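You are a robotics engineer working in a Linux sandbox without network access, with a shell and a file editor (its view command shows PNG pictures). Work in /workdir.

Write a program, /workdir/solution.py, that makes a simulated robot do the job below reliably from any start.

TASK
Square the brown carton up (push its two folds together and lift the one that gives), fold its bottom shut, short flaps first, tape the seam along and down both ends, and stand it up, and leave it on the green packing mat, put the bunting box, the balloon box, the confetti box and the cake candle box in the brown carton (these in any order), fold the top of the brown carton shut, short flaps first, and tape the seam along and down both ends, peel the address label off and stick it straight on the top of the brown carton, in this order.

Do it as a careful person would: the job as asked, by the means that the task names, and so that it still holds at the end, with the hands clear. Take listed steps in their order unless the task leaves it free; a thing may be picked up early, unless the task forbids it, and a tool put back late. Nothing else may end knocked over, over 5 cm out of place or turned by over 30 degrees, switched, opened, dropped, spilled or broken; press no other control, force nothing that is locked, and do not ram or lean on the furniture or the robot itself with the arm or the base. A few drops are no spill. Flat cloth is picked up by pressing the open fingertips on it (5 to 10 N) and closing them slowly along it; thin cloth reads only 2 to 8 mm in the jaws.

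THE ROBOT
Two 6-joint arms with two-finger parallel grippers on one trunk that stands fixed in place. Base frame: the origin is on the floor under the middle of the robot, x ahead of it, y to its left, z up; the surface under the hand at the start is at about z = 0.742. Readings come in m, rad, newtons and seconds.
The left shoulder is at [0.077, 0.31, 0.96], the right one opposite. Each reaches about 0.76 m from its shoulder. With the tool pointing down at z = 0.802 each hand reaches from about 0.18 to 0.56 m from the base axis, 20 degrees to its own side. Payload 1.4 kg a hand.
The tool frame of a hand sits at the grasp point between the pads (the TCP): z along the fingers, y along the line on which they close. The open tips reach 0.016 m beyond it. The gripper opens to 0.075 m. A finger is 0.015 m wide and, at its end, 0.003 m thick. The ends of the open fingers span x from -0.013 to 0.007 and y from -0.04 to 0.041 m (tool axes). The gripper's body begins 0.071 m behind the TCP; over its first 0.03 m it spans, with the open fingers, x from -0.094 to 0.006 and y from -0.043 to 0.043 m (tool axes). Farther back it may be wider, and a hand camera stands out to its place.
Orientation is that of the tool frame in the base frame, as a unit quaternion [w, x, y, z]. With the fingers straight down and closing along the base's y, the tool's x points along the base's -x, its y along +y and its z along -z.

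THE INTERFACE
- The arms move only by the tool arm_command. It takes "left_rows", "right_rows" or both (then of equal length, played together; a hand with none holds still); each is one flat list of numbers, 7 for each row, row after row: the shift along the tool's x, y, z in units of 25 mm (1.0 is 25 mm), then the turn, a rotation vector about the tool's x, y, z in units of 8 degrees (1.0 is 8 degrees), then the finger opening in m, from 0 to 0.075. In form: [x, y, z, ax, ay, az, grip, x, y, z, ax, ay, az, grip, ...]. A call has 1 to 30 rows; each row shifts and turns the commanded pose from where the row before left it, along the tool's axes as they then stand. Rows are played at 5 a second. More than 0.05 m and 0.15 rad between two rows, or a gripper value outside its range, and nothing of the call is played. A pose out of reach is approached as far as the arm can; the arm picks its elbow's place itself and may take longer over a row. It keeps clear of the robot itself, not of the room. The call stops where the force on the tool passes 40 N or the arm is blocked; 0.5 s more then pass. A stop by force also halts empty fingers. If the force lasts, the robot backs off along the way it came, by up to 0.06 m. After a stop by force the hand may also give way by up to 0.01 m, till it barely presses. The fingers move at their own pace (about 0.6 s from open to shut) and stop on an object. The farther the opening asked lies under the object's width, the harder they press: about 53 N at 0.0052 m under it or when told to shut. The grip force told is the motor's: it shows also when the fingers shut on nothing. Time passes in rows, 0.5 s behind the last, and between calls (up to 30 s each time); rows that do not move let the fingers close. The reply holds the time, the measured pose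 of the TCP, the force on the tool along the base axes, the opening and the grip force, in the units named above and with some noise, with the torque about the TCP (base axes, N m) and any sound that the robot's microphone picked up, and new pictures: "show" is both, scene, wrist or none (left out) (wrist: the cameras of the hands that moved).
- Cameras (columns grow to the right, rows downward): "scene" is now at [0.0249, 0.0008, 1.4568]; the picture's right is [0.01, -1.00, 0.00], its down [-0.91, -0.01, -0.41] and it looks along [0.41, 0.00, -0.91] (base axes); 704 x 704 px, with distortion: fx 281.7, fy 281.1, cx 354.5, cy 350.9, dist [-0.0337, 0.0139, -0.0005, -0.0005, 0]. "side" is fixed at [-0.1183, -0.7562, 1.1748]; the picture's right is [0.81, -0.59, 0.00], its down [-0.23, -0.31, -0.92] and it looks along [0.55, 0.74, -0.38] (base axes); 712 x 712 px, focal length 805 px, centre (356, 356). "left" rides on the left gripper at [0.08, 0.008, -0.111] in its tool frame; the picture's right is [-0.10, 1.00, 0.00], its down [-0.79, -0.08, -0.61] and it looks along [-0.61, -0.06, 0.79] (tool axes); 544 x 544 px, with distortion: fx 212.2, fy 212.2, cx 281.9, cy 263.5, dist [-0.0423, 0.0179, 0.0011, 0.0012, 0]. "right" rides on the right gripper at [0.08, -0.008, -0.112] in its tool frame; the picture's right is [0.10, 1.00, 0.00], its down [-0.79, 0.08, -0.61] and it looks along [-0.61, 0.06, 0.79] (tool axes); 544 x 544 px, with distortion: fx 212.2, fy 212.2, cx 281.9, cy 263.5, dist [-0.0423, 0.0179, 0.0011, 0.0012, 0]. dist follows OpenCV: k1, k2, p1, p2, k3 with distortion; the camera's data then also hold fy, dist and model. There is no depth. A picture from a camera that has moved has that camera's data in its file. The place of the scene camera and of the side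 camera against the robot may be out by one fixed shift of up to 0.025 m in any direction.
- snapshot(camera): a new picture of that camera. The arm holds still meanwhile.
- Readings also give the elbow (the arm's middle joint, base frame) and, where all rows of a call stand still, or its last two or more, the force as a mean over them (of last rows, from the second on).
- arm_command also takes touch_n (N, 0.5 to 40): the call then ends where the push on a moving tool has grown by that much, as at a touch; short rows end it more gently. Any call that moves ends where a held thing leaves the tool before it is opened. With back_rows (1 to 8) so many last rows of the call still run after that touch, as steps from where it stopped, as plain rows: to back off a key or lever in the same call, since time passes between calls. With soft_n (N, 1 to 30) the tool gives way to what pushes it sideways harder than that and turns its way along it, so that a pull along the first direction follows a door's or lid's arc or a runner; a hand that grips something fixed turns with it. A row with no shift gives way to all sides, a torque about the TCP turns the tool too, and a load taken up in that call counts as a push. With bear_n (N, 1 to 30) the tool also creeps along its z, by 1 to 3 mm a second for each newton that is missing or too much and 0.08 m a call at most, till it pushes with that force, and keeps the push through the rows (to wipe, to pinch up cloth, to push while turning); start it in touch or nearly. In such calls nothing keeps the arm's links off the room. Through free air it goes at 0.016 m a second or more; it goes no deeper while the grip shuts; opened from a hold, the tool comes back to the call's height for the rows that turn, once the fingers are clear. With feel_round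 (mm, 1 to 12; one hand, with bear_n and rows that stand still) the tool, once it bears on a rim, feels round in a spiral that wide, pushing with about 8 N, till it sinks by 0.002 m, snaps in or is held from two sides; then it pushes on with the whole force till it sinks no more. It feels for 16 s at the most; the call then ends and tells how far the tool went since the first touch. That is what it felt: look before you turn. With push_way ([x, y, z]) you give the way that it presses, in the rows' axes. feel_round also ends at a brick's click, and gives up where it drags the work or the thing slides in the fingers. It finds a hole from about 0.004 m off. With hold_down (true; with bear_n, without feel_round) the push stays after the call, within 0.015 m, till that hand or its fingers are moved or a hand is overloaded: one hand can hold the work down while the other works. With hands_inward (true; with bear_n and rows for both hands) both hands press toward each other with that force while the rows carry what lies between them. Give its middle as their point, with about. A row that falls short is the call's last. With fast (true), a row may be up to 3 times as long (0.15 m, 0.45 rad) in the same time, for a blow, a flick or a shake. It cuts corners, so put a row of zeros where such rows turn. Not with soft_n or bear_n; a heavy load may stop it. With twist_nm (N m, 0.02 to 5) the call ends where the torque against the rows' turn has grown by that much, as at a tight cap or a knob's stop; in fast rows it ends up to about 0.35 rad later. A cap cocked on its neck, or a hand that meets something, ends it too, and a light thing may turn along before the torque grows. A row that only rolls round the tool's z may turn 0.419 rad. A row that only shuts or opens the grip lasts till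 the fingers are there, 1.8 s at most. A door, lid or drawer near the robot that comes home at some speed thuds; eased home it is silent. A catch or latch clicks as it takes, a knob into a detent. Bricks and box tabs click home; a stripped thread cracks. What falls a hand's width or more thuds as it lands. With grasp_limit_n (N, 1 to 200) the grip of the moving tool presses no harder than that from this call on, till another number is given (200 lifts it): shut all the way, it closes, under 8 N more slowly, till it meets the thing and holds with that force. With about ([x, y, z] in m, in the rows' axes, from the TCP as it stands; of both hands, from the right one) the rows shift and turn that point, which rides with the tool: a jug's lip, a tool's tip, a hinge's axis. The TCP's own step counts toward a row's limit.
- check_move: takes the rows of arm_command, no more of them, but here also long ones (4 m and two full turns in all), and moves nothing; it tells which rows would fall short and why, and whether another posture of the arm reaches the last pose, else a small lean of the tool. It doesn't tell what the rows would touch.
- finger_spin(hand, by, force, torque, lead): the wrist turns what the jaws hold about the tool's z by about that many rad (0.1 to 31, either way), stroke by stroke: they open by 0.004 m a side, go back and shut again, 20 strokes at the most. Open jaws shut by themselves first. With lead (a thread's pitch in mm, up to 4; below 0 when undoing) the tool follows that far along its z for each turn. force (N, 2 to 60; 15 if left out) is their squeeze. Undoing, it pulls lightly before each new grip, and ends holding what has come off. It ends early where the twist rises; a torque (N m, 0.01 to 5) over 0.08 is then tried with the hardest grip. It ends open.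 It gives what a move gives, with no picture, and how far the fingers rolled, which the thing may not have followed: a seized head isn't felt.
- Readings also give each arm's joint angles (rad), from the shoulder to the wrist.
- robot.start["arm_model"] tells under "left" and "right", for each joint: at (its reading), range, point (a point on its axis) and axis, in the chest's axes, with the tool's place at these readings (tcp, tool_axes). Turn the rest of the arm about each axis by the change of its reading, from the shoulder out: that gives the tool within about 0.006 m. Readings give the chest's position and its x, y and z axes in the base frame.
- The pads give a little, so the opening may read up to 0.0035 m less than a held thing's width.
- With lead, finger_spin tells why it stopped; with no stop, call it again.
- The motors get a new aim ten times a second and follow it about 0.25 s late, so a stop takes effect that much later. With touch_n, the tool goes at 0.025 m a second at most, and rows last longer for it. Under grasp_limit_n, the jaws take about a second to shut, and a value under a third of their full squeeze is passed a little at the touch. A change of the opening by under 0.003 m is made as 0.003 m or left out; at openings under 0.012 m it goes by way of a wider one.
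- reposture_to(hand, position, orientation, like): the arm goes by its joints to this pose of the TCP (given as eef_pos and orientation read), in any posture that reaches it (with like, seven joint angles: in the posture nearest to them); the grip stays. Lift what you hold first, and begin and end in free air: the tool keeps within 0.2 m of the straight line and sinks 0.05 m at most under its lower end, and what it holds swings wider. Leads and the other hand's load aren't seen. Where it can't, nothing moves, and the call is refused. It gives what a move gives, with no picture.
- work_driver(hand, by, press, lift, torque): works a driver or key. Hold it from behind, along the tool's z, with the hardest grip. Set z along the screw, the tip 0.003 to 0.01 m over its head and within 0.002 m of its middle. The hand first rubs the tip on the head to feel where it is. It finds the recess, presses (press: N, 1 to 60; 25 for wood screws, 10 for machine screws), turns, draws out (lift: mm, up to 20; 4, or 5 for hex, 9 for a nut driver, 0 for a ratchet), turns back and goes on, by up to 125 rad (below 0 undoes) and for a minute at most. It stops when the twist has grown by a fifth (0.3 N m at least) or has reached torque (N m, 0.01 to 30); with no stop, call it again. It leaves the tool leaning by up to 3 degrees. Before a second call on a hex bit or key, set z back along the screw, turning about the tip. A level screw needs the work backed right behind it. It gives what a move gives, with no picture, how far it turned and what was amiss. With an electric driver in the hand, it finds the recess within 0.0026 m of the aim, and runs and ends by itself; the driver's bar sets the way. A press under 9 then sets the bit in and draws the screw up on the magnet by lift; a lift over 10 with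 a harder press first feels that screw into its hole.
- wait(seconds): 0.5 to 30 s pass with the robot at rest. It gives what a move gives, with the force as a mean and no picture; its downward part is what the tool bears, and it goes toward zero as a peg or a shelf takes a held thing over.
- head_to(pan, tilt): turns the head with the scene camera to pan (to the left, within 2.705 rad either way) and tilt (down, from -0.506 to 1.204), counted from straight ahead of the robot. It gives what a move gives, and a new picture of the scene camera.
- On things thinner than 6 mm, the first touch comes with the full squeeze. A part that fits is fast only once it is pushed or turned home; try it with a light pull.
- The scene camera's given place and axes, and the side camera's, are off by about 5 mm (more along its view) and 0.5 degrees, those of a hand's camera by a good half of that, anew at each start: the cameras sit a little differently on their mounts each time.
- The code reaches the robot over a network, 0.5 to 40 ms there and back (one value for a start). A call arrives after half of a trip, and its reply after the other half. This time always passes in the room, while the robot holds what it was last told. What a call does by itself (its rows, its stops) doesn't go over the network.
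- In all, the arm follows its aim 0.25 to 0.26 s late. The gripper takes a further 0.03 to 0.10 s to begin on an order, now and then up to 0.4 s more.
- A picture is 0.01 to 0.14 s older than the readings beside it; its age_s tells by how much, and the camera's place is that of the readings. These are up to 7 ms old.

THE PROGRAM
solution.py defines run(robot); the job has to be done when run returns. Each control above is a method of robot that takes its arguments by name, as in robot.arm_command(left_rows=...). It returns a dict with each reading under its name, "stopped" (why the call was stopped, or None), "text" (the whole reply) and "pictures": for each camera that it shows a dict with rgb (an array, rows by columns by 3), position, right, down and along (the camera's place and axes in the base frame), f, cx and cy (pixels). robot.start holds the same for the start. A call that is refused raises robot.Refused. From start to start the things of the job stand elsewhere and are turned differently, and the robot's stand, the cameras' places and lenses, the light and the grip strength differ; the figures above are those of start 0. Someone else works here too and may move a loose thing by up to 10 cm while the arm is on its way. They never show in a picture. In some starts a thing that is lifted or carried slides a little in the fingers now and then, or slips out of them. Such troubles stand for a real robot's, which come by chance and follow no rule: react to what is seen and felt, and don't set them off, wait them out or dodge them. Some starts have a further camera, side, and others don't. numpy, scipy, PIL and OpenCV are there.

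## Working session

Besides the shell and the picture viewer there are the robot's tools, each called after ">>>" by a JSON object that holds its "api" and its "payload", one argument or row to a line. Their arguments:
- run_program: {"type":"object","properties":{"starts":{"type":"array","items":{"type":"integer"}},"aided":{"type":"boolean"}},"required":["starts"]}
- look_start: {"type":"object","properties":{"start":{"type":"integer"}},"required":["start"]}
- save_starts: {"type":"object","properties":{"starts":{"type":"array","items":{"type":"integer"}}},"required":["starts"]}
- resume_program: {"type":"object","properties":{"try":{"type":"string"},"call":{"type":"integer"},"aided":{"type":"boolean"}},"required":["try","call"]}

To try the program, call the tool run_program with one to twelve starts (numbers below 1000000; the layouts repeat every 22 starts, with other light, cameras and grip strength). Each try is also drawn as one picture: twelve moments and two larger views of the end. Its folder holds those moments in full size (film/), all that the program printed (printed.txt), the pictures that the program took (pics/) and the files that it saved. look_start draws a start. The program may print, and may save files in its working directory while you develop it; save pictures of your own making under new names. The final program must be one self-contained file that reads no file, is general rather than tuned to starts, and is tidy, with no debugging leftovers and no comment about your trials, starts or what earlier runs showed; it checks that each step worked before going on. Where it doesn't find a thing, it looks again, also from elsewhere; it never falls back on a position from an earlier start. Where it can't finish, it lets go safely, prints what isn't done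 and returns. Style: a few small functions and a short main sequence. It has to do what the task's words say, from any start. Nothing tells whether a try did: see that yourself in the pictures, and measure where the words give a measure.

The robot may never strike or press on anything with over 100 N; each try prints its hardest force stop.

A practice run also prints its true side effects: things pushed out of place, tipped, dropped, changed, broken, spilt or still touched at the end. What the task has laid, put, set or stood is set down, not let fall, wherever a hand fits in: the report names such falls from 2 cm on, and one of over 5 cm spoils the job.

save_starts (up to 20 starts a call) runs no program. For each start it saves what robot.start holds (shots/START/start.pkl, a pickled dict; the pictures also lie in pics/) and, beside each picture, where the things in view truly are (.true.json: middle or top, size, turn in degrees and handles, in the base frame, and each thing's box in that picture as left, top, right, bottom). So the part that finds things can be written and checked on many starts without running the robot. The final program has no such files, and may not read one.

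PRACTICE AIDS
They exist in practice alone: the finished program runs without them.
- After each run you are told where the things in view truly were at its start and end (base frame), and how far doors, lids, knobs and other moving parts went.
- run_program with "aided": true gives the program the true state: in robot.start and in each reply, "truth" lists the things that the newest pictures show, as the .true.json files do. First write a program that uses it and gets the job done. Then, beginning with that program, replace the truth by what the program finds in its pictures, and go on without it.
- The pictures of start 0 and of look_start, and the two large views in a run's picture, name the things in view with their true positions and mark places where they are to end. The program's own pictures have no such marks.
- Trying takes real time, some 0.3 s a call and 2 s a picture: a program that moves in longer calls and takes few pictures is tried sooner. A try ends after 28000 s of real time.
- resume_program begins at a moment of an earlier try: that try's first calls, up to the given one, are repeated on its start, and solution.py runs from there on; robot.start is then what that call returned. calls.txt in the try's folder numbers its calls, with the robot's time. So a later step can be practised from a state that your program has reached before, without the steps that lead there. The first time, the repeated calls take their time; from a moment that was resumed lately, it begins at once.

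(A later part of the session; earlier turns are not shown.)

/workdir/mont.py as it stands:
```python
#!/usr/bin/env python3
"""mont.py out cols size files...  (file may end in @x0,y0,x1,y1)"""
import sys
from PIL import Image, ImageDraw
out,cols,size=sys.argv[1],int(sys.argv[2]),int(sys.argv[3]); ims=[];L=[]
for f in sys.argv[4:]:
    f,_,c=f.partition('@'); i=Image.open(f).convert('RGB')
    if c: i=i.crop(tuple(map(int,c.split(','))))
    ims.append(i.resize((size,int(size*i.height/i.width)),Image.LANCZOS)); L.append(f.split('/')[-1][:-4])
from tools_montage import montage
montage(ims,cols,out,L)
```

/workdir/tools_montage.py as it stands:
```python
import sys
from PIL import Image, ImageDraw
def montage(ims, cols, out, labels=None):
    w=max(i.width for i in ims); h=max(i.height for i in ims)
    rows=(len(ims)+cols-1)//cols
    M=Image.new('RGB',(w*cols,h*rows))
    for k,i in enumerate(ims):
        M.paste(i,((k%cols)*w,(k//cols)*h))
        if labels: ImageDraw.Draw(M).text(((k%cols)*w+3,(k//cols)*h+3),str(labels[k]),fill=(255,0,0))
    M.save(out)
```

```bash
cd /workdir && cat src/d_plan.py src/g_handle.py && sed -n 1,90p src/k_boxes.py
```

```text
# ---------------------------------------------------------------- choosing poses

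def level(yaw):
    return V(np.cos(yaw), np.sin(yaw), 0)


def bearing(d):
    return np.arctan2(d[1], d[0])


def lean(yaw, pitch, camera=0):
    """Tool axes: fingers toward yaw and pitch below level; the camera under them (0), left (90) or right (-90)."""
    z, left = level(yaw * DEG) * np.cos(pitch * DEG) - Z * np.sin(pitch * DEG), level((yaw + 90) * DEG)
    return frame(z, cross(left, z) * np.cos(camera * DEG) + left * np.sin(camera * DEG))


def tips(p, R, opening=0.0):
    """The pose that has the middle of the fingertips at p."""
    return p - R[:, 2] * TIP, R, opening


def low_tip(p, R, opening):
    """The pose that has the lower finger's tip at p."""
    return tips(p + R[:, 1] * np.sign(R[2, 1]) * (opening / 2 + 0.0015), R, opening)


def apart(a, b):
    return (np.linalg.norm(a[:, None, :3] - b[None, :, :3], axis=2) - a[:, None, 3] - b[None, :, 3]).min()


def room_at(hand, pose, blocks, other=None):
    """The room that a pose leaves to the joints' limits and to the things around (m, roughly); about -1 where the robot won't aim."""
    room = joints_for(hand.side, *pose[:2])[1]
    if room < 0.03:
        return room - 1
    body = hand.body(pose)
    own = min(0.15 * room, PLINTH.clearance(body), 1.0 if other is None else apart(body, other))
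    if own < 0.035 or len(pose) > 3:
        aim = hand.command(pose)
        aimed = balls(hand.side, aim)
        spare = min(0.15 * joints_for(hand.side, *aim)[1], PLINTH.clearance(aimed))
        if spare < 0.001:
            return spare - 1
        own = min(own, spare + 0.005, 1.0 if other is None else apart(aimed, other) + 0.005)
    return min(own, TABLE.clearance(body[10:]) + 0.004, *[block.clearance(body) for block in blocks])


def margin(hand, path, blocks=(), other=None, floor=-1.0):
    least = 1.0
    for n, pose in enumerate(path):
        least = min(least, room_at(hand, pose, blocks, None if other is None else other[min(n, len(other) - 1)]))
        if least < floor:
            break
    return least


def overhead(hand, x=0.36, y=0.42):
    return V(x, y * hand.s, 1.2), lean(-20 * hand.s, 25), 0.0


def route(hand, goal, blocks, other):
    """The poses by which to swing to the goal so that the way is short and keeps clear."""
    nodes, grip = [hand.pose, goal[:2]], goal[2]
    for p, R in nodes[:2]:
        back, out = -0.05 * R[:, 2], 0.08 * hand.s * Y
        nodes += [(p + step, R) for step in (0.05 * Z, 0.12 * Z, 0.2 * Z, back, back + 0.08 * Z, out + 0.08 * Z, out + 0.16 * Z)]
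    nodes += [parked(hand), (V(0.33, 0.3 * hand.s, 1.06), lean(0, 55)), (V(0.3, 0.45 * hand.s, 0.98), lean(0, 55)),
              overhead(hand)[:2], overhead(hand, 0.44, 0.08)[:2]]
    nodes = nodes[:2] + [node for node in nodes[2:] if hand.room(node) > 0.05]
    ends = min(room_at(hand, (*nodes[0], hand.grip), blocks, other), room_at(hand, goal, blocks, other), 0.003)
    queue, done = [(0.0, 0, (0,), True)], set()
    while queue:
        cost, last, way, checked = heapq.heappop(queue)
        if last in done:
            continue
        if not checked:
            rooms = np.array([room_at(hand, (*pose, grip), blocks, other) for pose in sweep(hand.side, nodes[way[-2]], nodes[last], 0.6)])
            if rooms.min() > ends - 0.006:
                heapq.heappush(queue, (cost + (np.maximum(0, 0.03 - rooms) ** 2).sum() * 4000, last, way, True))
        elif last == 1:
            return [nodes[n] for n in way[1:-1]]
        else:
            done.add(last)
            for n in set(range(len(nodes))) - done:
                heapq.heappush(queue, (cost + 0.3 + 5 * gap(nodes[last], nodes[n]), n, way + (n,), False))
    raise Failed(f"the {hand.side} hand finds no free way")


def choose(hand, options, blocks=(), other=None, enough=0.025):
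    """The first of these paths that leaves enough room, or else the one that leaves most."""
    best, most = None, -np.inf
    for path in options:
        room = margin(hand, path, blocks, other, most)
        if room > most:
            best, most = path, room
        if most >= enough:
            break
    best and most<0.004 and say('   choose', hand.side, '%.3f' % most, best[0][1][:, 2], best[0][1][:, 0], why(hand,best,blocks,other) if most<0.015 else '')  # DEV
    if most < -0.01:
        raise Failed(f"there is no room for the {hand.side} hand")
    return best


def all_but(rig, name):
    return [thing for key, thing in rig.things.items() if key != name]


def bodies(hand, path):
    return [hand.body(pose) for pose in path]


def leanings(hand, p, pitches=(60, 50, 70, 40), turns=(0, 20, -20, 40, -40)):
    """Easy tool axes for touching the point p from above."""
    ahead = bearing(p - shoulder(hand.side)) / DEG
    return [lean(ahead - hand.s * turn, pitch) for turn in turns for pitch in pitches]


def raised(pose, height):
    return (pose[0] + height * Z, *pose[1:])


def pushing(pose, force):
    return (*pose[:3], force)


def backed(pose, distance, opening=None):
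    return pose[0] - pose[1][:, 2] * distance, pose[1], pose[2] if opening is None else opening


def leaving(pose):
    """Where open fingers go to get off a thing: up, or back where one of them lies under it."""
    return raised(pose, 0.06) if abs(pose[1][2, 1]) < 0.3 else backed(pose, 0.06)


def dragging(spot, step, R, force):
    """The path by which the fingertips press on this spot and draw it on by step."""
    press = tips(spot, R, 0.016)
    end = (press[0] + step, *press[1:])
    return [raised(press, 0.04), press, pushing(press, -force * Z), pushing(end, force * (0.42 * unit(step) - Z)), end, raised(end, 0.04)]


def choose_hand(ways, blocks, hands, enough=0.025):
    """The hand, and the path of those that ways offers for it, that leave most room."""
    offers = []
    for hand in hands:
        with contextlib.suppress(Failed):
            path = choose(hand, ways(hand), blocks, enough=enough)
            offers.append((min(margin(hand, path, blocks), enough) - 0.01 * gap(hand.pose, path[0]), hand, path))
    if not offers:
        raise Failed("neither hand has room")
    return max(offers, key=lambda offer: offer[0])[1:]


def park(rig, hand, carton):
    """Bring the hand out of the head camera's way."""
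    if gap(hand.pose, parked(hand)) > 0.03:
        try:
            rig.travel(hand, (*parked(hand), hand.grip), carton.blocks())
        except Failed:
            hand.astray = True
    if hand.astray:
        rig.reset(hand, parked(hand))


def set_down(rig, hand, pose, blocks):
    """Bring what the hand holds down to this pose, let go of it and rise."""
    rig.travel(hand, (*raised(pose, 0.06)[:2], 0.0), blocks)
    rig.settle({hand: raised(pose, 0.06)[:2]}, within=0.002)
    rig.move({hand: [raised(pose, 0.006)[:2]]}, speed=0.07)
    hand.hold()
    rig.move({hand: [pose[:2]]}, speed=0.04, rest=1)
    rig.grip(hand, pose[2])
    rig.move({hand: [leaving(pose)]}, speed=0.1)


def retreat(rig, hand, opening, blocks):
    """Stop pressing, and go back or up till the hand is clear of these blocks."""
    pose, hand.trim = (*hand.pose, opening), np.zeros(3)
    rig.move({hand: [pose]}, speed=0.05, rest=2)
    for _ in range(3):
        pose = max(backed(pose, 0.05), raised(pose, 0.06), raised(backed(pose, 0.03), 0.03), key=lambda pose: room_at(hand, pose, blocks))
        rig.move({hand: [pose]}, speed=0.06)
        if min(block.clearance(hand.body(pose)) for block in blocks) > 0.02:
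            break


def withdraw(rig, carton):
    """Get both hands out of whatever went wrong, an empty one first: what one still holds goes back to where it lay."""
    carton = carton.sprung()
    full = [hand for hand in rig.hands if hand.source is not None and hand.opening > 0.012 and hand.squeeze > 4]
    for hands in ([hand for hand in rig.hands if hand not in full], full):
        for hand in hands:
            if hand not in full:
                hand.hold()
            with contextlib.suppress(Failed):
                if gap(hand.pose, parked(hand)) > 0.03:
                    retreat(rig, hand, 0.0 if hand in full else min(OPEN, hand.opening + 0.015), carton.blocks())
            with contextlib.suppress(Failed):
                if hand in full:
                    set_down(rig, hand, hand.source, carton.blocks())
        for hand in hands:
            with contextlib.suppress(Failed):
                park(rig, hand, carton)


# ---------------------------------------------------------------- handling the carton by a flap

def turning(carton, goal, angle, height):
    """The steps by which the carton is lifted, turned by angle about its length and set down like goal."""
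    rest = rotvec(goal.R @ (rot(carton.seam * angle) @ carton.R).T)
    last = min(height, goal.middle[2] + 0.025)
    return [carton, *[carton.placed(V(*(carton.middle + (goal.middle - carton.middle) * t)[:2], np.interp(t, (0.7, 1), (height, last))),
                                    rot(rest * t) @ rot(carton.seam * angle * t) @ carton.R)
                      for t in np.linspace(0, 1, int(abs(angle) / 0.39) + 4)], goal]


def take_flap(rig, steps, name, end, hands, grips, dip=0.0):
    """Pinch a long flap so that the hand can go through the steps; grips offers where along it, how far out and how slanting.

    With dip, the hand comes turned ahead by that much about the crease."""
    first, flaps = steps[0], [step.flap(name, end) for step in steps]
    crease, out, inward = first.on_flap(name, end)

    def ways(hand):
        for (along, radius, swing), side in product(grips(hand), (1, -1)):
            z = -out * np.cos(swing * DEG) - hand.s * first.seam * np.sin(swing * DEG)
            p, R = crease + out * radius + first.seam * along, frame(z, cross(inward, z) * side)
            poses = [(flap.p + flap.R @ flaps[0].R.T @ (p - flaps[0].p), flap.R @ flaps[0].R.T @ R, 0.0) for flap in flaps]
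            poses[0], opening = (p, rot(cross(inward, out) * dip) @ R, 0.0), min(0.03 + 0.04 * dip, OPEN)
            yield [backed(poses[0], 0.05, opening), backed(poses[0], 0, opening), *poses, backed(poses[-1], 0.045, 0.03)]

    hand, path = choose_hand(ways, list(rig.things.values()), hands)
    park(rig, rig.other(hand), first)
    rig.travel(hand, path[0], first.blocks())
    confirm(rig, first)
    rig.move({hand: path[1:2]}, speed=0.1)
    if not 0.001 < rig.grip(hand, 0.0, grasp_limit_n=35) < 0.0055:
        raise Failed("the fingers missed the flap")
    return hand, path[2:]


def lead(rig, hand, path):
    """Go through the path with the pinched flap, and let go."""
    rig.move({hand: path[:-1]}, speed=0.08, turn=0.4, rest=1)
    rig.grip(hand, 0.03)
    rig.move({hand: path[-1:]}, speed=0.1)


def take_near_flap(rig, steps, hands):
    """Pinch the near flap from above, or from its end where it leans in."""
    carton = steps[0]
    ends = (70, 85) if carton.flaps[carton.near, carton.upper] > 12 * DEG else ()
    return take_flap(rig, steps, carton.near, carton.upper, hands,
                     lambda hand: [(hand.s * 0.05, 0.058, swing) for swing in (45, 35, 55)]
                     + [(hand.s * (LONG / 2 - 0.02), 0.056, swing) for swing in ends])


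def slide(rig, carton, goal):
    """Draw the standing carton to goal by its near flap."""
    lead(rig, *take_near_flap(rig, turning(carton, goal, 0, carton.middle[2] + 0.003), rig.hands))
    return goal


def hold_down(rig, carton, spots, poses):
    """Press the left fingertips on the shut carton, at one of these spots from its top's middle, clear of the right hand in these poses.

    Returns the path by which to let go."""
    presses = [tips(carton.top + spot + 0.003 * Z, lean(yaw, pitch)) for spot, pitch, yaw in product(spots, (45, 50, 55), (-30, -15, -45))]
    above, press, firmly = choose(rig.left, [[raised(press, 0.04), press, pushing(press, -18 * Z)] for press in presses], (),
                                  [np.vstack(bodies(rig.right, poses))])
    rig.travel(rig.left, above, carton.blocks())
    rig.move({rig.left: [press, firmly]}, speed=0.06, rest=1)
    return [press, above]


# ---------------------------------------------------------------- the boxes

def box_grip(box, pitch, along, opening):
    """The pose that has the box between the pads, along so far from its middle, the fingers pointing down toward its x."""
    return box.p + box.R @ V(along, 0, max(box.half[2] - 0.008, 0.019 - box.half[2])), box.R @ lean(0, pitch), opening


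def both_ways(box):
    return box, Block(box.p, box.R @ rot(np.pi * Z), box.half)


def filling(box):
    """Balls of no size all over the box."""
    return np.column_stack([box.points(np.array(list(product((-1, -0.5, 0, 0.5, 1), (-1, 0, 1), (-0.7, 1))))), np.zeros(30)])


def take_box(rig, hand, name, pose, blocks):
    """Grip the box in this pose and lift it."""
    reach_for(rig, hand, name, pose, blocks)
    rig.move({hand: [pose]}, speed=0.08, rest=1)
    rig.grip(hand, 0.0, grasp_limit_n=12)
    check_grip(hand, name)
    corners = rig.things.pop(name).points(np.array(list(product((-1, 0, 1), (-1, 1), (-1, 1)))))
    hand.hold(np.column_stack([(corners - pose[0]) @ pose[1], np.zeros(len(corners))]), 0.4, source=pose)
    rig.move({hand: [raised(pose, 0.06)[:2]]}, speed=0.1)
    check_grip(hand, name)


def check_grip(hand, name):
    """Make sure that the fingers hold the box by its width or, if it lay on its side, by its height."""
    if not (abs(hand.opening + 0.001 - BOXES[name][1:]) < (0.005, 0.003)).any():
        raise Failed(f"the {name} isn't in the fingers")


def lies_well(rig, hand, name, box, reserved, spare=0.0):
    """Whether a box that lies so is out of the reserved blocks, with room for the slanting grip that lays it in the carton."""
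    picks, around = [box_grip(side, 50, 0.015, OPEN) for side in both_ways(box)], all_but(rig, name) + reserved[1:]
    return (min(block.clearance(filling(box)) for block in reserved) > 0.004 + spare
            and any(margin(hand, [pick, raised(pick, 0.06)], around, floor=0.004) > 0.004 + spare for pick in picks))


def well_on_table(rig, box):
    P = filling(box)[:, :3] - rig.mat
    return P[:, 0].min() > -0.185 and abs(P[:, 1]).max() < 0.625


def picks_for(hand, box, around):
    """The grips that have room round the box, each as how it slants and where along, and as a pose."""
    for opening, along, pitch, side in product((OPEN, 2 * box.half[1] + 0.013), (0, 0.018, -0.018), (85, 65, 45), both_ways(box)):
        pick = box_grip(side, pitch, along, opening)
        if margin(hand, [pick, raised(pick, 0.06), (*pick[:2], 2 * box.half[1])], around, floor=0.003) > 0.003:
            yield (pitch, along), pick


def drag(rig, carton, hand, name):
    """Draw the box, with the fingertips on its top, to where there is more room round it."""
    box, around = rig.things[name], all_but(rig, name) + carton.blocks()

    def moved(step):
        return Block(box.p + step, box.R, box.half)

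    def room(step):
        return min(block.clearance(filling(moved(step))) for block in around)

    steps = [length * level(heading * DEG) for length in (0.035, 0.055, 0.08) for heading in range(0, 360, 30)]
    steps = [step for step in steps if min(room(step * 0.3), room(step * 0.6), room(step) - 0.006) > min(room(0 * Z), 0.003) - 0.001
             and (well_on_table(rig, moved(step)) or step @ (rig.mat - box.p) > 0.015)]
    steps.sort(key=lambda step: 100 * np.linalg.norm(step) - len(list(picks_for(hand, moved(step), around))))
    path = choose(hand, (dragging(box.points(V(along, 0, 1)) + 0.001 * Z, step, R, 6) for step in steps[:8] for along in (0, 0.5, -0.5)
                         for R in leanings(hand, box.p, (70, 50, 35), (0, 40, -40, 80))), around, enough=0.004)
    say('   drag', (path[3][0] - path[1][0]) * 1000, '%.3f' % margin(hand, path, around))  # DEV
    reach_for(rig, hand, name, path[1], carton.blocks())
    rig.move({hand: path[1:]}, speed=0.04)
    rig.things[name] = moved(path[3][0] - path[1][0])
    return carton


def set_aside(rig, carton, hand, name, reserved):
    """Move the box to the nearest spot where it lies well; where it can't be taken, drag it first."""
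    box, around = rig.things[name], all_but(rig, name) + carton.blocks()

    def free(there, spare):
        return (well_on_table(rig, there) and min(block.clearance(filling(there)) for block in around) > 0.007 + 3.5 * spare
                and lies_well(rig, hand, name, there, reserved, spare))

    spots = [Block(V(x, hand.s * y, box.p[2]), rot(yaw * DEG * Z), box.half)
             for x in rig.mat[0] + np.arange(-0.15, 0.2, 0.02) for y in np.arange(0.25, 0.71, 0.025) for yaw in (0, 90, 45, -45)]
    spots.sort(key=lambda there: np.linalg.norm(there.p - box.p) - 0.9 * abs(there.p[1]))
```

```bash
cd /workdir && for s in 3 19 18; do echo "=== $s"; tac runs/106_start$s/log.txt | sed '/TRIAL drop/q' | tac | grep -E "TRIAL|> |trouble|handle|GUN|wrist gun|drag gun|refind gun|EXC|DONE|choose" | cut -c1-220 | head -n 40; done; sed -n '/^def lying_gun/,/^def find_feeder/p' src/f_see.py | head -90
```

```text
=== 3
TRIAL drop 2 0.91
   refind gun False (np.float64(0.6386719434034952), array([ 0.686, -0.24 ,  0.789]))
   GUN step pic 161 true None | own (270, array([ 0.685, -0.239,  0.789]), -165)
> move_gun
   choose right -2.513 [ 0.134  0.037 -0.99 ] [-0.955 -0.263 -0.139] reach@2 -2.513, J6@3 -1.160
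> drag_gun
   drag gun [-150.351  -54.723    0.   ]
   refind gun (np.float64(0.0), array([ 0.535, -0.294,  0.789])) (np.float64(0.4193130352299903), array([ 0.715, -0.232,  0.789]))
   GUN step pic 168 true None | own (270, array([ 0.535, -0.293,  0.789]), -165)
> move_gun
   choose right -1.302 [ 0.134  0.037 -0.99 ] [-0.955 -0.263 -0.139] reach@2 -1.302, J6@3 -1.160
> drag_gun
   drag gun [ -60.    -103.923    0.   ]
   refind gun (np.float64(0.0), array([ 0.475, -0.398,  0.789])) (np.float64(0.4166910883175703), array([ 0.715, -0.231,  0.789]))
   GUN step pic 174 true None | own (270, array([ 0.475, -0.397,  0.789]), -165)
> move_gun
   choose right -1.000 [ 0.134  0.037 -0.99 ] [-0.955 -0.263 -0.139] J6@3 -0.979, reach@2 0.019
> drag_gun
   drag gun [-30.642 -25.712   0.   ]
   refind gun (np.float64(0.0), array([ 0.445, -0.424,  0.789])) (np.float64(0.41218470572534366), array([ 0.715, -0.232,  0.789]))
   GUN step pic 180 true None | own (270, array([ 0.444, -0.423,  0.789]), -165)
> move_gun
> carry_gun
   wrist gun 0.00 best 0.00 at -12 open 0.058 [-290. -117. -113.]
!! trouble the gun has moved ['recover', 'g', 'move_gun', 'g', 'carry_gun', 'take_gun', 'reach_for']
   refind gun (np.float64(0.0), array([ 0.445, -0.424,  0.789])) (np.float64(0.4297055504808984), array([ 0.715, -0.231,  0.789]))
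   GUN step pic 190 true None | own (270, array([ 0.444, -0.423,  0.789]), -165)
> set_aside balloon box
> drag balloon box
!! trouble there is no room for the right hand ['recover', 'make_room', 'g', 'set_aside', 'g', 'drag', 'choose']
   refind gun (np.float64(0.0), array([ 0.445, -0.424,  0.789])) (np.float64(0.41114288768910034), array([ 0.715, -0.232,  0.789]))
   GUN step pic 193 true None | own (270, array([ 0.444, -0.423,  0.789]), -165)
> move_gun
> carry_gun
   wrist gun 0.00 best 0.00 at -12 open 0.058 [-290. -117. -113.]
!! trouble the gun has moved ['recover', 'g', 'move_gun', 'g', 'carry_gun', 'take_gun', 'reach_for']
   refind gun (np.float64(0.0), array([ 0.445, -0.424,  0.789])) (np.float64(0.45023195569712265), array([ 0.715, -0.231,  0.789]))
   GUN step pic 203 true None | own (270, array([ 0.714, -0.23 ,  0.789]), -165)
> move_gun
   choose right -2.750 [ 0.134  0.037 -0.99 ] [-0.955 -0.261 -0.139] reach@2 -2.750, J6@3 -1.160
=== 19
TRIAL drop 1 0.92
   refind gun False (np.float64(0.8383096949013017), array([ 0.608, -0.269,  0.789]))
   GUN step pic 137 true None | own (270, array([ 0.62 , -0.268,  0.789]), -134)
> move_gun
   choose right -1.749 [ 0.097  0.1   -0.99 ] [-0.691 -0.71  -0.139] reach@2 -1.749, J6@3 -1.162
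> drag_gun
   drag gun [-122.567 -102.846    0.   ]
   refind gun (np.float64(0.04398563340627727), array([ 0.486, -0.372,  0.789])) None
   GUN step pic 144 true ([0.581, -0.311, 0.817], -145.0, 90, [[0.644, -0.267, 0.873]]) | own (270, array([ 0.498, -0.371,  0.789]), -134)
> move_gun
> carry_gun
!! trouble a move was stopped ['recover', 'g', 'move_gun', 'g', 'carry_gun', 'take_gun', 'reach_for', 'settle', 'move', 'move', 'play', 'play']
   refind gun (np.float64(0.0), array([ 0.486, -0.372,  0.789])) (np.float64(0.7391451021182688), array([ 0.605, -0.379,  0.767]))
   GUN step pic 154 true None | own (180, array([ 0.617, -0.379,  0.767]), 175)
> move_gun
   choose right -1.144 [ 0.498 -0.042 -0.866] [-0.863  0.073 -0.5  ] reach@2 -1.144, J6@3 -1.124
> drag_gun
   drag gun [-150.351   54.723    0.   ]
   refind gun (np.float64(0.34012771176047707), array([ 0.455, -0.325,  0.767])) (np.float64(0.8079891423116295), array([ 0.478, -0.335,  0.767]))
   GUN step pic 161 true ([0.487, -0.331, 0.769], 178.0, 180, [[0.58, -0.351, 0.769]]) | own (180, array([ 0.489, -0.334,  0.767]), 177)
> move_gun
   choose right 0.001 [ 0.499 -0.028 -0.866] [-0.865  0.049 -0.5  ] table/ball16@1 0.001, J6@3 0.012
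> carry_gun
   wrist gun 0.38 best 0.68 at -4 open 0.036 [ 3.  3. -2.]
   handle 180 0.0218
   refind gun (np.float64(0.6354540651852809), array([ 0.503, -0.526,  0.789])) (np.float64(0.9003360304935134), array([ 0.492, -0.526,  0.789]))
   GUN step pic 179 true ([0.504, -0.524, 0.789], -124.0, 90, [[0.556, -0.446, 0.772]]) | own (270, array([ 0.504, -0.525,  0.789]), -124)
> move_gun
> carry_gun
   wrist gun 0.37 best 0.49 at -10 open 0.058 [-1. -0. -1.]
!! trouble the gun has moved ['recover', 'g', 'move_gun', 'g', 'carry_gun', 'take_gun', 'reach_for']
   GUN step pic 188 true ([0.504, -0.524, 0.789], -124.0, 90, [[0.556, -0.446, 0.772]]) | own (270, array([ 0.504, -0.525,  0.789]), -124)
> move_gun
> carry_gun
   wrist gun 0.36 best 0.49 at -10 open 0.058 [-1. -0. -1.]
!! trouble the gun has moved ['recover', 'g', 'move_gun', 'g', 'carry_gun', 'take_gun', 'reach_for']
   GUN step pic 197 true ([0.504, -0.524, 0.789], -124.0, 90, [[0.556, -0.446, 0.772]]) | own (270, array([ 0.504, -0.525,  0.789]), -124)
> move_gun
> carry_gun
   wrist gun 0.36 best 0.50 at -10 open 0.058 [-1. -0. -1.]
=== 18
TRIAL drop 0 0.82
   refind gun False (np.float64(0.8363586913608407), array([ 0.702, -0.353,  0.767]))
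   GUN step pic 77 true None | own (180, array([ 0.697, -0.35 ,  0.767]), -83)
> move_gun
   choose right -2.013 [ 0.057 -0.497 -0.866] [-0.099  0.86  -0.5  ] reach@2 -2.013, J4@3 -2.009
> drag_gun
   drag gun [-150.351  -54.723    0.   ]
   refind gun (np.float64(0.0), array([ 0.552, -0.408,  0.767])) (np.float64(0.8341102312154037), array([ 0.706, -0.351,  0.767]))
   GUN step pic 84 true None | own (180, array([ 0.701, -0.349,  0.767]), -82)
> move_gun
   choose right -2.021 [ 0.086 -0.637 -0.766] [-0.103  0.759 -0.643] reach@2 -2.021, J4@3 -2.006
> drag_gun
   drag gun [-150.351  -54.723    0.   ]
   refind gun (np.float64(0.0), array([ 0.556, -0.406,  0.767])) (np.float64(0.8382047134935305), array([ 0.711, -0.348,  0.767]))
   GUN step pic 91 true None | own (180, array([ 0.707, -0.346,  0.767]), -80)
> move_gun
   choose right -2.015 [ 0.107 -0.634 -0.766] [-0.127  0.755 -0.643] reach@2 -2.015, J4@3 -2.006
> drag_gun
   drag gun [-150.351  -54.723    0.   ]
!! trouble a move was stopped ['recover', 'g', 'move_gun', 'g', 'drag_gun', 'move', 'move', 'play', 'play']
   GUN step pic 101 true None | own (180, array([ 0.707, -0.346,  0.767]), -80)
> move_gun
   choose right -2.015 [ 0.107 -0.634 -0.766] [-0.127  0.755 -0.643] reach@2 -2.015, J4@3 -2.006
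> drag_gun
   drag gun [-150.351  -54.723    0.   ]
   refind gun (np.float64(0.0), array([ 0.561, -0.403,  0.767])) (np.float64(0.8309202366716604), array([ 0.714, -0.347,  0.767]))
   GUN step pic 108 true None | own (180, array([ 0.709, -0.344,  0.767]), -79)
> move_gun
   choose right -1.998 [ 0.122 -0.631 -0.766] [-0.146  0.752 -0.643] reach@2 -1.998, J4@3 -1.978
> drag_gun
   drag gun [-150.351  -54.723    0.   ]
   refind gun (np.float64(0.0), array([ 0.563, -0.401,  0.767])) (np.float64(0.839253001093762), array([ 0.718, -0.344,  0.767]))
   GUN step pic 115 true None | own (180, array([ 0.714, -0.342,  0.767]), -77)
> move_gun
   choose right -1.986 [ 0.142 -0.627 -0.766] [-0.169  0.747 -0.643] reach@2 -1.986, J4@3 -1.978
> drag_gun
   drag gun [-150.351  -54.723    0.   ]
!! trouble a move was stopped ['recover', 'g', 'move_gun', 'g', 'drag_gun', 'move', 'move', 'play', 'play']
   GUN step pic 125 true None | own (180, array([ 0.714, -0.342,  0.767]), -77)
> move_gun
def lying_gun(handle, yaw, roll=0):
    """The gun on the table with its handle over this spot."""
    tilt, height = GUN_RESTS[roll]
    R = rot(yaw * Z) @ rot(-tilt * DEG * Y) @ rot(roll * DEG * X)
    return Gun(V(*(handle - R @ HANDLE)[:2], TABLE_TOP + height), R)


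def gun_shapes(cam, p, R):
    """For the gun at this pose: its red parts, its handle with the tape, and what hides them from the camera."""
    behind = int((cam.p - p) @ R[:, 2] < 0)
    bar, hub, roll, plate = (p + points @ R.T for points in (BAR, HUB - 0.047 * behind * Z, TAPE, PLATE))
    return [bar, hub], [bar, roll], [plate] * behind


def table_zone(cam, mat, low=(-0.22, -0.66), high=(0.42, 0.66)):
    """The pixels that show this part of the table."""
    rows, columns = cam.image.shape[:2]
    rays = cam.ray(np.stack(np.meshgrid(np.arange(2.0, columns, 4), np.arange(2.0, rows, 4)), -1))
    P = (cam.p + rays * (mat[2] - cam.p[2]) / np.minimum(rays[..., 2:], -1e-3) - mat)[..., :2]
    return cv2.resize(((P > low) & (P < high)).all(2).astype(np.uint8), (columns, rows), interpolation=cv2.INTER_NEAREST) > 0


def find_mat(cam):
    """The middle of the mat's top, going by the camera's given place, or None."""
    mask = View(cam).coloured("mat") & table_zone(cam, V(0.5, 0, TABLE_TOP), (-0.3, -0.45), (0.35, 0.45))
    P = cam.on_level(np.argwhere(cv2.erode(mask.astype(np.uint8), np.ones((2, 2))))[:, ::-1] - 0.5, MAT_TOP) if mask.sum() > 800 else []
    return np.percentile(P, (0.5, 99.5), axis=0).mean(0) if len(P) > 300 else None


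def find_block(view, colour, size, zone, yaws=np.arange(-90, 90, 15), more=lambda block: []):
    """The block of this size and colour that lies on the table, or None; more gives further blocks that show their edges with it."""
    mask = view.patch(colour, zone)
    if mask is None:
        return None
    votes = view.votes(mask, view.dark)

    def score(p, R):
        block = Block(p, R, size / 2)
        return view.cover(votes, [block.points(CORNERS)]) + 4 * view.along_edges([block, *more(block)])

    block = Block(*best_place(view, mask, TABLE_TOP + size[2] / 2, score, yaws), size / 2)
    return block if view.agreement(mask, [block.points(CORNERS)]) > 0.5 else None


def label_on(feeder):
    return Block(feeder.points(V(-0.44, 0, 1.01)), feeder.R, V(*LABEL / 2, 0.0002))


class Feeder(Block):
    """The label feeder: its x runs along the label, from the end that stands out."""

    def clearance(self, balls):
        return min(super().clearance(balls), label_on(self).clearance(balls) - 0.005)


def find_feeder(view, zone):
```

```bash
cd /workdir && for s in 4 1 11; do echo "=== $s"; grep -E "TRIAL|> |trouble|handle|GUN|wrist gun|drag|refind|EXC|DONE|left the tool" runs/106_start$s/log.txt | cut -c1-220 | tail -n 42; done
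```

```text
=== 4
   GUN step pic 264 true ([0.532, -0.286, 0.767], -134.0, 175, [[0.61, -0.231, 0.761]]) | own (180, array([ 0.532, -0.287,  0.767]), -132)
> set_aside confetti box
> drag confetti box
   drag [  0. -80.   0.] 0.000
!! trouble the confetti box has moved ['recover', 'make_room', 'g', 'set_aside', 'g', 'drag', 'reach_for']
   refind balloon box (0.0, array([ 0.436, -0.335,  0.758])) None
   refind confetti box (0.0, array([ 0.452, -0.402,  0.757])) None
   refind gun (np.float64(0.6007890801489071), array([ 0.531, -0.289,  0.767])) (np.float64(0.7128102264227919), array([ 0.537, -0.29 ,  0.767]))
   GUN step pic 275 true ([0.538, -0.289, 0.768], -135.0, 174, [[0.616, -0.235, 0.761]]) | own (180, array([ 0.538, -0.289,  0.767]), -133)
> move_gun
> carry_gun
   wrist gun 0.16 best 0.24 at -4 open 0.036 [-2. -3. -0.]
!! trouble the gun has moved ['recover', 'g', 'move_gun', 'g', 'carry_gun', 'take_gun', 'reach_for']
   refind balloon box (0.0, array([ 0.436, -0.335,  0.758])) None
   refind confetti box (0.0, array([ 0.452, -0.402,  0.757])) None
   refind gun (np.float64(0.560927980484319), array([ 0.537, -0.29 ,  0.767])) (np.float64(0.7293044095951041), array([ 0.543, -0.293,  0.767]))
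   GUN step pic 286 true ([0.543, -0.29, 0.767], -136.0, 176, [[0.622, -0.238, 0.761]]) | own (180, array([ 0.544, -0.292,  0.767]), -134)
> set_aside confetti box
> drag confetti box
   drag [  0. -80.   0.] 0.005
!! trouble the confetti box has moved ['recover', 'make_room', 'g', 'set_aside', 'g', 'drag', 'reach_for']
   refind balloon box (0.0, array([ 0.436, -0.335,  0.758])) (np.float64(0.6166174803680293), array([0.618, 0.223, 0.758]))
   refind confetti box (0.0, array([ 0.452, -0.402,  0.757])) None
   refind gun (np.float64(0.540696964516838), array([ 0.543, -0.293,  0.767])) (np.float64(0.7288000985882708), array([ 0.549, -0.297,  0.767]))
   GUN step pic 296 true ([0.549, -0.294, 0.767], -137.0, 175, [[0.629, -0.243, 0.761]]) | own (180, array([ 0.55 , -0.296,  0.767]), -135)
> move_gun
> carry_gun
   wrist gun 0.17 best 0.17 at -2 open 0.036 [-1. -1. -0.]
!! trouble the gun has moved ['recover', 'g', 'move_gun', 'g', 'carry_gun', 'take_gun', 'reach_for']
   refind balloon box (0.0, array([0.618, 0.223, 0.758])) None
   refind confetti box (0.0, array([ 0.452, -0.402,  0.757])) None
   refind gun (np.float64(0.561489163071178), array([ 0.549, -0.297,  0.767])) (np.float64(0.7107096827551984), array([ 0.555, -0.3  ,  0.767]))
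   GUN step pic 307 true ([0.556, -0.298, 0.768], -137.0, 174, [[0.636, -0.248, 0.761]]) | own (180, array([ 0.556, -0.299,  0.767]), -135)
> set_aside confetti box
> drag confetti box
   drag [-27.5    47.631   0.   ] 0.012
!! trouble the confetti box has moved ['recover', 'make_room', 'g', 'set_aside', 'g', 'drag', 'reach_for']
   refind balloon box (np.float64(0.43525305804352976), array([0.618, 0.223, 0.758])) None
   refind confetti box (0.0, array([ 0.452, -0.402,  0.757])) None
   refind gun (np.float64(0.6500178212361886), array([ 0.555, -0.3  ,  0.767])) (np.float64(0.7105189732142856), array([ 0.559, -0.301,  0.767]))
TRIAL FAILED too many tries
DONE
=== 1
   refind balloon box False (np.float64(0.8844677891303306), array([ 0.365, -0.527,  0.758]))
> set_aside cake candle box
   refind cake candle box False (np.float64(0.8916389011859549), array([0.428, 0.301, 0.751]))
   GUN step pic 77 true None | own (0, array([ 0.621, -0.396,  0.769]), 6)
> move_gun
> carry_gun
   wrist gun 0.81 best 0.87 at -2 open 0.050 [ 1. -1.  0.]
   refind gun (np.float64(0.6747158393178179), array([ 0.491, -0.423,  0.769])) (np.float64(0.8949312995222126), array([ 0.486, -0.43 ,  0.769]))
   GUN step pic 94 true ([0.496, -0.43, 0.769], -85.0, 0, [[0.47, -0.339, 0.769]]) | own (0, array([ 0.494, -0.43 ,  0.769]), -83)
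   wrist gun 0.84 best 0.86 at 4 open 0.050 [0. 2. 0.]
TRIAL drop 0 0.75
   refind gun False (np.float64(0.8028709389167166), array([ 0.691, -0.264,  0.789]))
   GUN step pic 108 true None | own (270, array([ 0.698, -0.265,  0.789]), -129)
> move_gun
> drag_gun
   drag gun [-150.351  -54.723    0.   ]
   refind gun (np.float64(0.1689572563358971), array([ 0.541, -0.319,  0.789])) (np.float64(0.8953076078558939), array([ 0.612, -0.243,  0.769]))
   GUN step pic 115 true None | own (0, array([ 0.619, -0.244,  0.769]), -126)
> move_gun
> drag_gun
   drag gun [ -80.    -138.564    0.   ]
   refind confetti box (np.float64(0.6576297082228116), array([ 0.392, -0.411,  0.757])) (np.float64(0.9157898281925821), array([ 0.379, -0.415,  0.757]))
   GUN step pic 122 true ([0.547, -0.384, 0.769], -128.0, 0, [[0.592, -0.3, 0.769]]) | own (0, array([ 0.539, -0.383,  0.769]), -126)
> move_gun
> carry_gun
   wrist gun 0.74 best 0.80 at 6 open 0.050 [-3.  7.  0.]
   refind gun (np.float64(0.6486254267782563), array([ 0.491, -0.423,  0.769])) (np.float64(0.8895225547631648), array([ 0.484, -0.417,  0.769]))
   GUN step pic 139 true ([0.494, -0.417, 0.769], -84.0, 0, [[0.468, -0.326, 0.769]]) | own (0, array([ 0.492, -0.418,  0.769]), -83)
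TRIAL ok
   wrist gun 0.85 best 0.87 at 2 open 0.050 [-0.  2.  0.]
TRIAL drop 1 0.53
   refind gun False (np.float64(0.8902482343998869), array([ 0.577, -0.344,  0.769]))
   GUN step pic 153 true None | own (0, array([ 0.584, -0.345,  0.769]), -112)
> move_gun
> carry_gun
   wrist gun 0.81 best 0.82 at 2 open 0.050 [-0.  4.  0.]
   refind gun (np.float64(0.6737881320518178), array([ 0.491, -0.423,  0.769])) (np.float64(0.8813145656898063), array([ 0.484, -0.424,  0.769]))
   GUN step pic 171 true ([0.494, -0.424, 0.769], -85.0, 0, [[0.469, -0.332, 0.769]]) | own (0, array([ 0.491, -0.424,  0.769]), -84)
TRIAL ok
   wrist gun 0.86 best 0.86 at 2 open 0.050 [-0.  3.  0.]
   [177] stop: stopped in row 6 (right hand): the held thing left the tool; the commanded pose is now the measured one
    trials(rig); say('DONE'); _print('DONE')
=== 11
> set_aside balloon box
   refind balloon box False (np.float64(0.9054682290766304), array([ 0.388, -0.499,  0.758]))
   GUN step pic 46 true None | own (0, array([ 0.678, -0.296,  0.769]), 10)
> move_gun
> carry_gun
   wrist gun 0.89 best 0.89 at 0 open 0.050 [ 1. -0.  0.]
   GUN step pic 65 true ([0.531, -0.425, 0.769], -84.0, 0, [[0.504, -0.334, 0.769]]) | own (0, array([ 0.531, -0.422,  0.769]), -85)
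   wrist gun 0.83 best 0.86 at -4 open 0.050 [ 3. -1.  0.]
TRIAL drop 0 0.91
   refind gun False (np.float64(0.806978730165035), array([ 0.612, -0.24 ,  0.769]))
   GUN step pic 79 true None | own (0, array([ 0.629, -0.239,  0.769]), 155)
> move_gun
> drag_gun
   drag gun [-150.351  -54.723    0.   ]
   refind gun (np.float64(0.24469399069695755), array([ 0.462, -0.295,  0.769])) (np.float64(0.8490102755909159), array([ 0.472, -0.265,  0.769]))
   GUN step pic 86 true ([0.489, -0.266, 0.769], 172.0, 0, [[0.584, -0.261, 0.769]]) | own (0, array([ 0.488, -0.264,  0.769]), 173)
> move_gun
> carry_gun
   wrist gun 0.89 best 0.90 at -2 open 0.050 [-1.  2.  0.]
   GUN step pic 102 true ([0.529, -0.42, 0.769], -85.0, 0, [[0.503, -0.329, 0.769]]) | own (0, array([ 0.531, -0.422,  0.769]), -85)
TRIAL ok
   wrist gun 0.77 best 0.85 at -6 open 0.050 [-3. -2.  0.]
   [109] stop: stopped in row 6 (right hand): the held thing left the tool; the commanded pose is now the measured one
    trials(rig); say('DONE'); _print('DONE')
```

```bash
cd /workdir && grep -E "TRIAL|> |trouble|handle|GUN|wrist|drag|refind|EXC|DONE|left the tool" runs/106_start4/log.txt | cut -c1-200 | head -n 95 | tail -n 80; ls runs/106_start4/pics | awk 'NR%12==0' | tr '\n' ' '
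```

```text
> carry_gun
   wrist gun 0.90 best 0.90 at 0 open 0.036 [ 2. -1.  0.]
   refind gun (np.float64(0.6716856173947736), array([ 0.551, -0.423,  0.769])) (np.float64(0.8572506279232823), array([ 0.546, -0.43 ,  0.769]))
   GUN step pic 102 true ([0.551, -0.429, 0.769], -85.0, 0, [[0.525, -0.337, 0.769]]) | own (0, array([ 0.547, -0.429,  0.769]), -84)
   wrist gun 0.85 best 0.88 at 2 open 0.050 [1. 4. 0.]
TRIAL drop 0 0.91
   refind gun False (np.float64(0.75903688650779), array([ 0.743, -0.268,  0.769]))
   GUN step pic 119 true None | own (0, array([ 0.744, -0.266,  0.769]), 128)
> move_gun
> drag_gun
   drag gun [-150.351  -54.723    0.   ]
   refind gun (np.float64(0.1387219222894946), array([ 0.593, -0.322,  0.769])) (np.float64(0.7768510947578813), array([ 0.623, -0.291,  0.769]))
   GUN step pic 126 true None | own (0, array([ 0.624, -0.29 ,  0.769]), 144)
> move_gun
> drag_gun
   drag gun [-91.925  77.135   0.   ]
   refind gun (np.float64(0.08890922552374779), array([ 0.531, -0.214,  0.769])) (np.float64(0.7858255492017492), array([ 0.547, -0.26 ,  0.769]))
   GUN step pic 132 true None | own (0, array([ 0.548, -0.259,  0.769]), 133)
> move_gun
> carry_gun
   wrist gun 0.87 best 0.88 at -2 open 0.036 [-2.  1.  0.]
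   [140] stop: stopped in row 4 (right hand): the held thing left the tool; the commanded pose is now the measured one
!! trouble a move was stopped ['recover', 'g', 'move_gun', 'g', 'carry_gun', 'move', 'move', 'play', 'play']
   refind gun False (np.float64(0.7900124150720021), array([ 0.545, -0.26 ,  0.769]))
   GUN step pic 148 true None | own (0, array([ 0.546, -0.259,  0.769]), 136)
> set_aside balloon box
   wrist balloon box 0.80 best 0.84 at 4 open 0.063 [-1.  0.  0.]
   refind balloon box False (np.float64(0.8909138504227639), array([ 0.436, -0.335,  0.758]))
   GUN step pic 164 true None | own (0, array([ 0.546, -0.259,  0.769]), 136)
> move_gun
> carry_gun
   wrist gun 0.85 best 0.90 at -4 open 0.050 [-2.  2.  0.]
   refind gun (np.float64(0.6922775397882492), array([ 0.551, -0.423,  0.769])) (np.float64(0.8541582034918513), array([ 0.544, -0.428,  0.769]))
   GUN step pic 184 true ([0.55, -0.427, 0.769], -86.0, 0, [[0.525, -0.335, 0.769]]) | own (0, array([ 0.545, -0.427,  0.769]), -84)
TRIAL ok
   wrist gun 0.84 best 0.89 at 4 open 0.050 [1. 5. 0.]
TRIAL drop 1 0.52
   refind confetti box (np.float64(0.450319832937232), array([ 0.455, -0.425,  0.757])) (np.float64(0.8306035118784123), array([ 0.452, -0.402,  0.757]))
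   refind gun False (np.float64(0.8670313551878948), array([ 0.592, -0.32 ,  0.769]))
   GUN step pic 198 true None | own (0, array([ 0.593, -0.319,  0.769]), -113)
> set_aside confetti box
> drag confetti box
!! trouble there is no room for the right hand ['recover', 'make_room', 'g', 'set_aside', 'g', 'drag', 'choose']
   GUN step pic 201 true None | own (0, array([ 0.593, -0.319,  0.769]), -113)
> move_gun
> carry_gun
   wrist gun 0.77 best 0.78 at 2 open 0.050 [-1.  7.  0.]
   refind gun (np.float64(0.6499106774769823), array([ 0.551, -0.423,  0.769])) (np.float64(0.8453802172419977), array([ 0.543, -0.421,  0.769]))
   GUN step pic 218 true ([0.548, -0.42, 0.769], -85.0, 0, [[0.523, -0.328, 0.769]]) | own (0, array([ 0.544, -0.42 ,  0.769]), -84)
TRIAL ok
   wrist gun 0.85 best 0.88 at 4 open 0.050 [1. 4. 0.]
TRIAL drop 2 0.58
   refind balloon box (0.0, array([ 0.436, -0.335,  0.758])) None
   refind confetti box (0.0, array([ 0.452, -0.402,  0.757])) None
   refind gun False (np.float64(0.7372664725944131), array([ 0.511, -0.279,  0.767]))
   GUN step pic 232 true ([0.511, -0.276, 0.767], -131.0, 176, [[0.586, -0.217, 0.761]]) | own (180, array([ 0.512, -0.278,  0.767]), -130)
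> set_aside confetti box
> drag confetti box
!! trouble there is no room for the right hand ['recover', 'make_room', 'g', 'set_aside', 'g', 'drag', 'choose']
   refind balloon box (0.0, array([ 0.436, -0.335,  0.758])) None
   refind confetti box (0.0, array([ 0.452, -0.402,  0.757])) None
   refind gun (np.float64(0.6733862511201073), array([ 0.511, -0.279,  0.767])) (np.float64(0.7336040036468343), array([ 0.515, -0.281,  0.767]))
   GUN step pic 235 true ([0.513, -0.276, 0.767], -132.0, 176, [[0.588, -0.218, 0.761]]) | own (180, array([ 0.515, -0.28 ,  0.767]), -130)
> move_gun
> carry_gun
   wrist gun 0.10 best 0.19 at -10 open 0.036 [-2. -0. -0.]
!! trouble the gun has moved ['recover', 'g', 'move_gun', 'g', 'carry_gun', 'take_gun', 'reach_for']
   refind balloon box (0.0, array([ 0.436, -0.335,  0.758])) None
   refind confetti box (0.0, array([ 0.452, -0.402,  0.757])) None
   refind gun (np.float64(0.6222812263483752), array([ 0.515, -0.281,  0.767])) (np.float64(0.7341739407285559), array([ 0.52 , -0.282,  0.767]))
   GUN step pic 245 true ([0.521, -0.281, 0.767], -133.0, 175, [[0.597, -0.224, 0.761]]) | own (180, array([ 0.521, -0.281,  0.767]), -131)
> set_aside confetti box
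> drag confetti box
   drag [-27.5    47.631   0.   ] -0.007
   wrist confetti box 0.00 best 0.00 at -12 open 0.016 [ 364.  632. -732.]
!! trouble the confetti box has moved ['recover', 'make_room', 'g', 'set_aside', 'g', 'drag', 'reach_for']
   refind balloon box (0.0, array([ 0.436, -0.335,  0.758])) None
   refind confetti box (0.0, array([ 0.452, -0.402,  0.757])) None
   refind gun (np.float64(0.5716152401558293), array([ 0.52 , -0.282,  0.767])) (np.float64(0.7387068439509451), array([ 0.526, -0.286,  0.767]))
   GUN step pic 254 true ([0.527, -0.284, 0.768], -133.0, 174, [[0.603, -0.228, 0.761]]) | own (180, array([ 0.526, -0.285,  0.767]), -131)
004_left.png 021_right.png 038_left.png 068_right.png 102_scene.png 140_scene.png 155_scene.png 174_scene.png 210_scene.png 227_scene.png 247_side.png 264_scene.png 276_scene.png 293_scene.png 306_scene.png 325_scene.png 338_scene.png 
```

```bash
cd /workdir && ls runs/106_start4/pics | grep -E "^2[3-4][0-9]_.*png" | tr '\n' ' '; ls runs/106_start19/pics | grep -E "^18[0-9]_.*png" | tr '\n' ' '; ls runs/106_start20/pics | grep -E "^18[0-9]_.*png" | tr '\n' ' '; sed -n '/^BAR/,/^def lying_gun/p' src/f_see.py; sed -n '/^def reds_in/,/^def find_board/p' src/f_see.py
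```

```text
230_scene.png 234_right.png 246_scene.png 247_side.png 248_scene.png 182_scene.png 183_side.png 184_scene.png 188_right.png 180_scene.png 181_side.png 182_scene.png 186_right.png BAR = CORNERS * (0.0624, 0.009, 0.013) + (-0.088, -0.0146, 0.0046)
HUB, TAPE = (RING * size + (0.0363, 0.0106, z) for size, z in (((0.034, 0.034, 0), 0.0264), ((0.0536, 0.0536, 0.024), 0.0033)))
PLATE = np.array([(x, y, -0.028) for x, y in ((-0.037, 0.02), (-0.037, -0.04), (0.137, -0.056), (0.137, -0.043), (0.064, 0.02))])
HANDLE = V(-0.045, -0.0175, -0.004)
# With the gun on the table and rolled so far about its length: how far its nose points up, and how high its middle is.
GUN_RESTS = {0: (0, 0.029), 40: (4, 0.05), 90: (6, 0.047), 180: (0, 0.027), 258: (22, 0.052), 270: (22, 0.049), 320: (15, 0.046)}


class Gun(Block):
    """The tape gun: x from the handle to the nose, y toward the roll of tape, z from the side plate to the hub."""

    def __init__(self, p, R):
        super().__init__(p, R, GUN_SIZE / 2)
        self.handle, self.yaw = p + R @ HANDLE, np.arctan2(R[1, 0], R[0, 0])
        self.roll = round(np.arctan2(R[2, 1], R[2, 2]) / (90 * DEG)) % 4 * 90
        self.parts = [Block(p + R @ V(-0.088, -0.0175, 0), R, (0.066, 0.02, 0.022)),
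                      Block(p + R @ V(0.036, 0.01, 0), R, (0.054, 0.054, 0.029)),
                      Block(p + R @ V(0.11, -0.035, 0), R, (0.045, 0.028, 0.029)),
                      Block(p + R @ V(0, -0.01, -0.033), R, (0.037, 0.03, 0.007))]

    def clearance(self, balls):
        return min(part.clearance(balls) for part in self.parts)


def lying_gun(handle, yaw, roll=0):
def reds_in(view, zone):
    return cv2.morphologyEx((view.coloured("red") & zone).astype(np.uint8), cv2.MORPH_OPEN, np.ones((3, 3))) > 0


def find_gun(view, zone):
    """The gun, on whichever side it lies, found by its red handle and hub and its roll of tape, or None."""
    red = reds_in(view, zone)
    if red.sum() < 60:
        return None
    reds, wholes = view.votes(view.coloured("red"), view.dark), view.votes(view.coloured("red") | view.coloured("carton"), view.dark)

    def score(p, R):
        red_parts, whole, hiding = gun_shapes(view.cam, p, R)
        return view.cover(reds, red_parts, hiding) + view.cover(wholes, whole, hiding)

    def fit(roll, along):
        rest, origin = lying_gun(0 * Z, 0, roll), V(along, -0.003, 0.012 * (roll == 0))
        p, R = best_place(view, red, (rest.p + rest.R @ origin)[2], lambda p, R: score(p - R @ rest.R @ origin, R @ rest.R),
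                          np.arange(-180, 180, 12))
        return p - R @ rest.R @ origin, R @ rest.R

    best = max([fit(0, -0.03), *(fit(roll, along) for roll in (90, 180, 270) for along in (-0.04, -0.08))], key=lambda pose: score(*pose))
    return Gun(*best) if score(*best) > 1.5 * red.sum() else None


def find_board(view, mat):
```

```bash
cd /workdir && ./mont.py /tmp/m.png 3 544 runs/106_start4/pics/234_right.png runs/106_start19/pics/188_right.png runs/106_start20/pics/186_right.png
```

```text
(no output)
```

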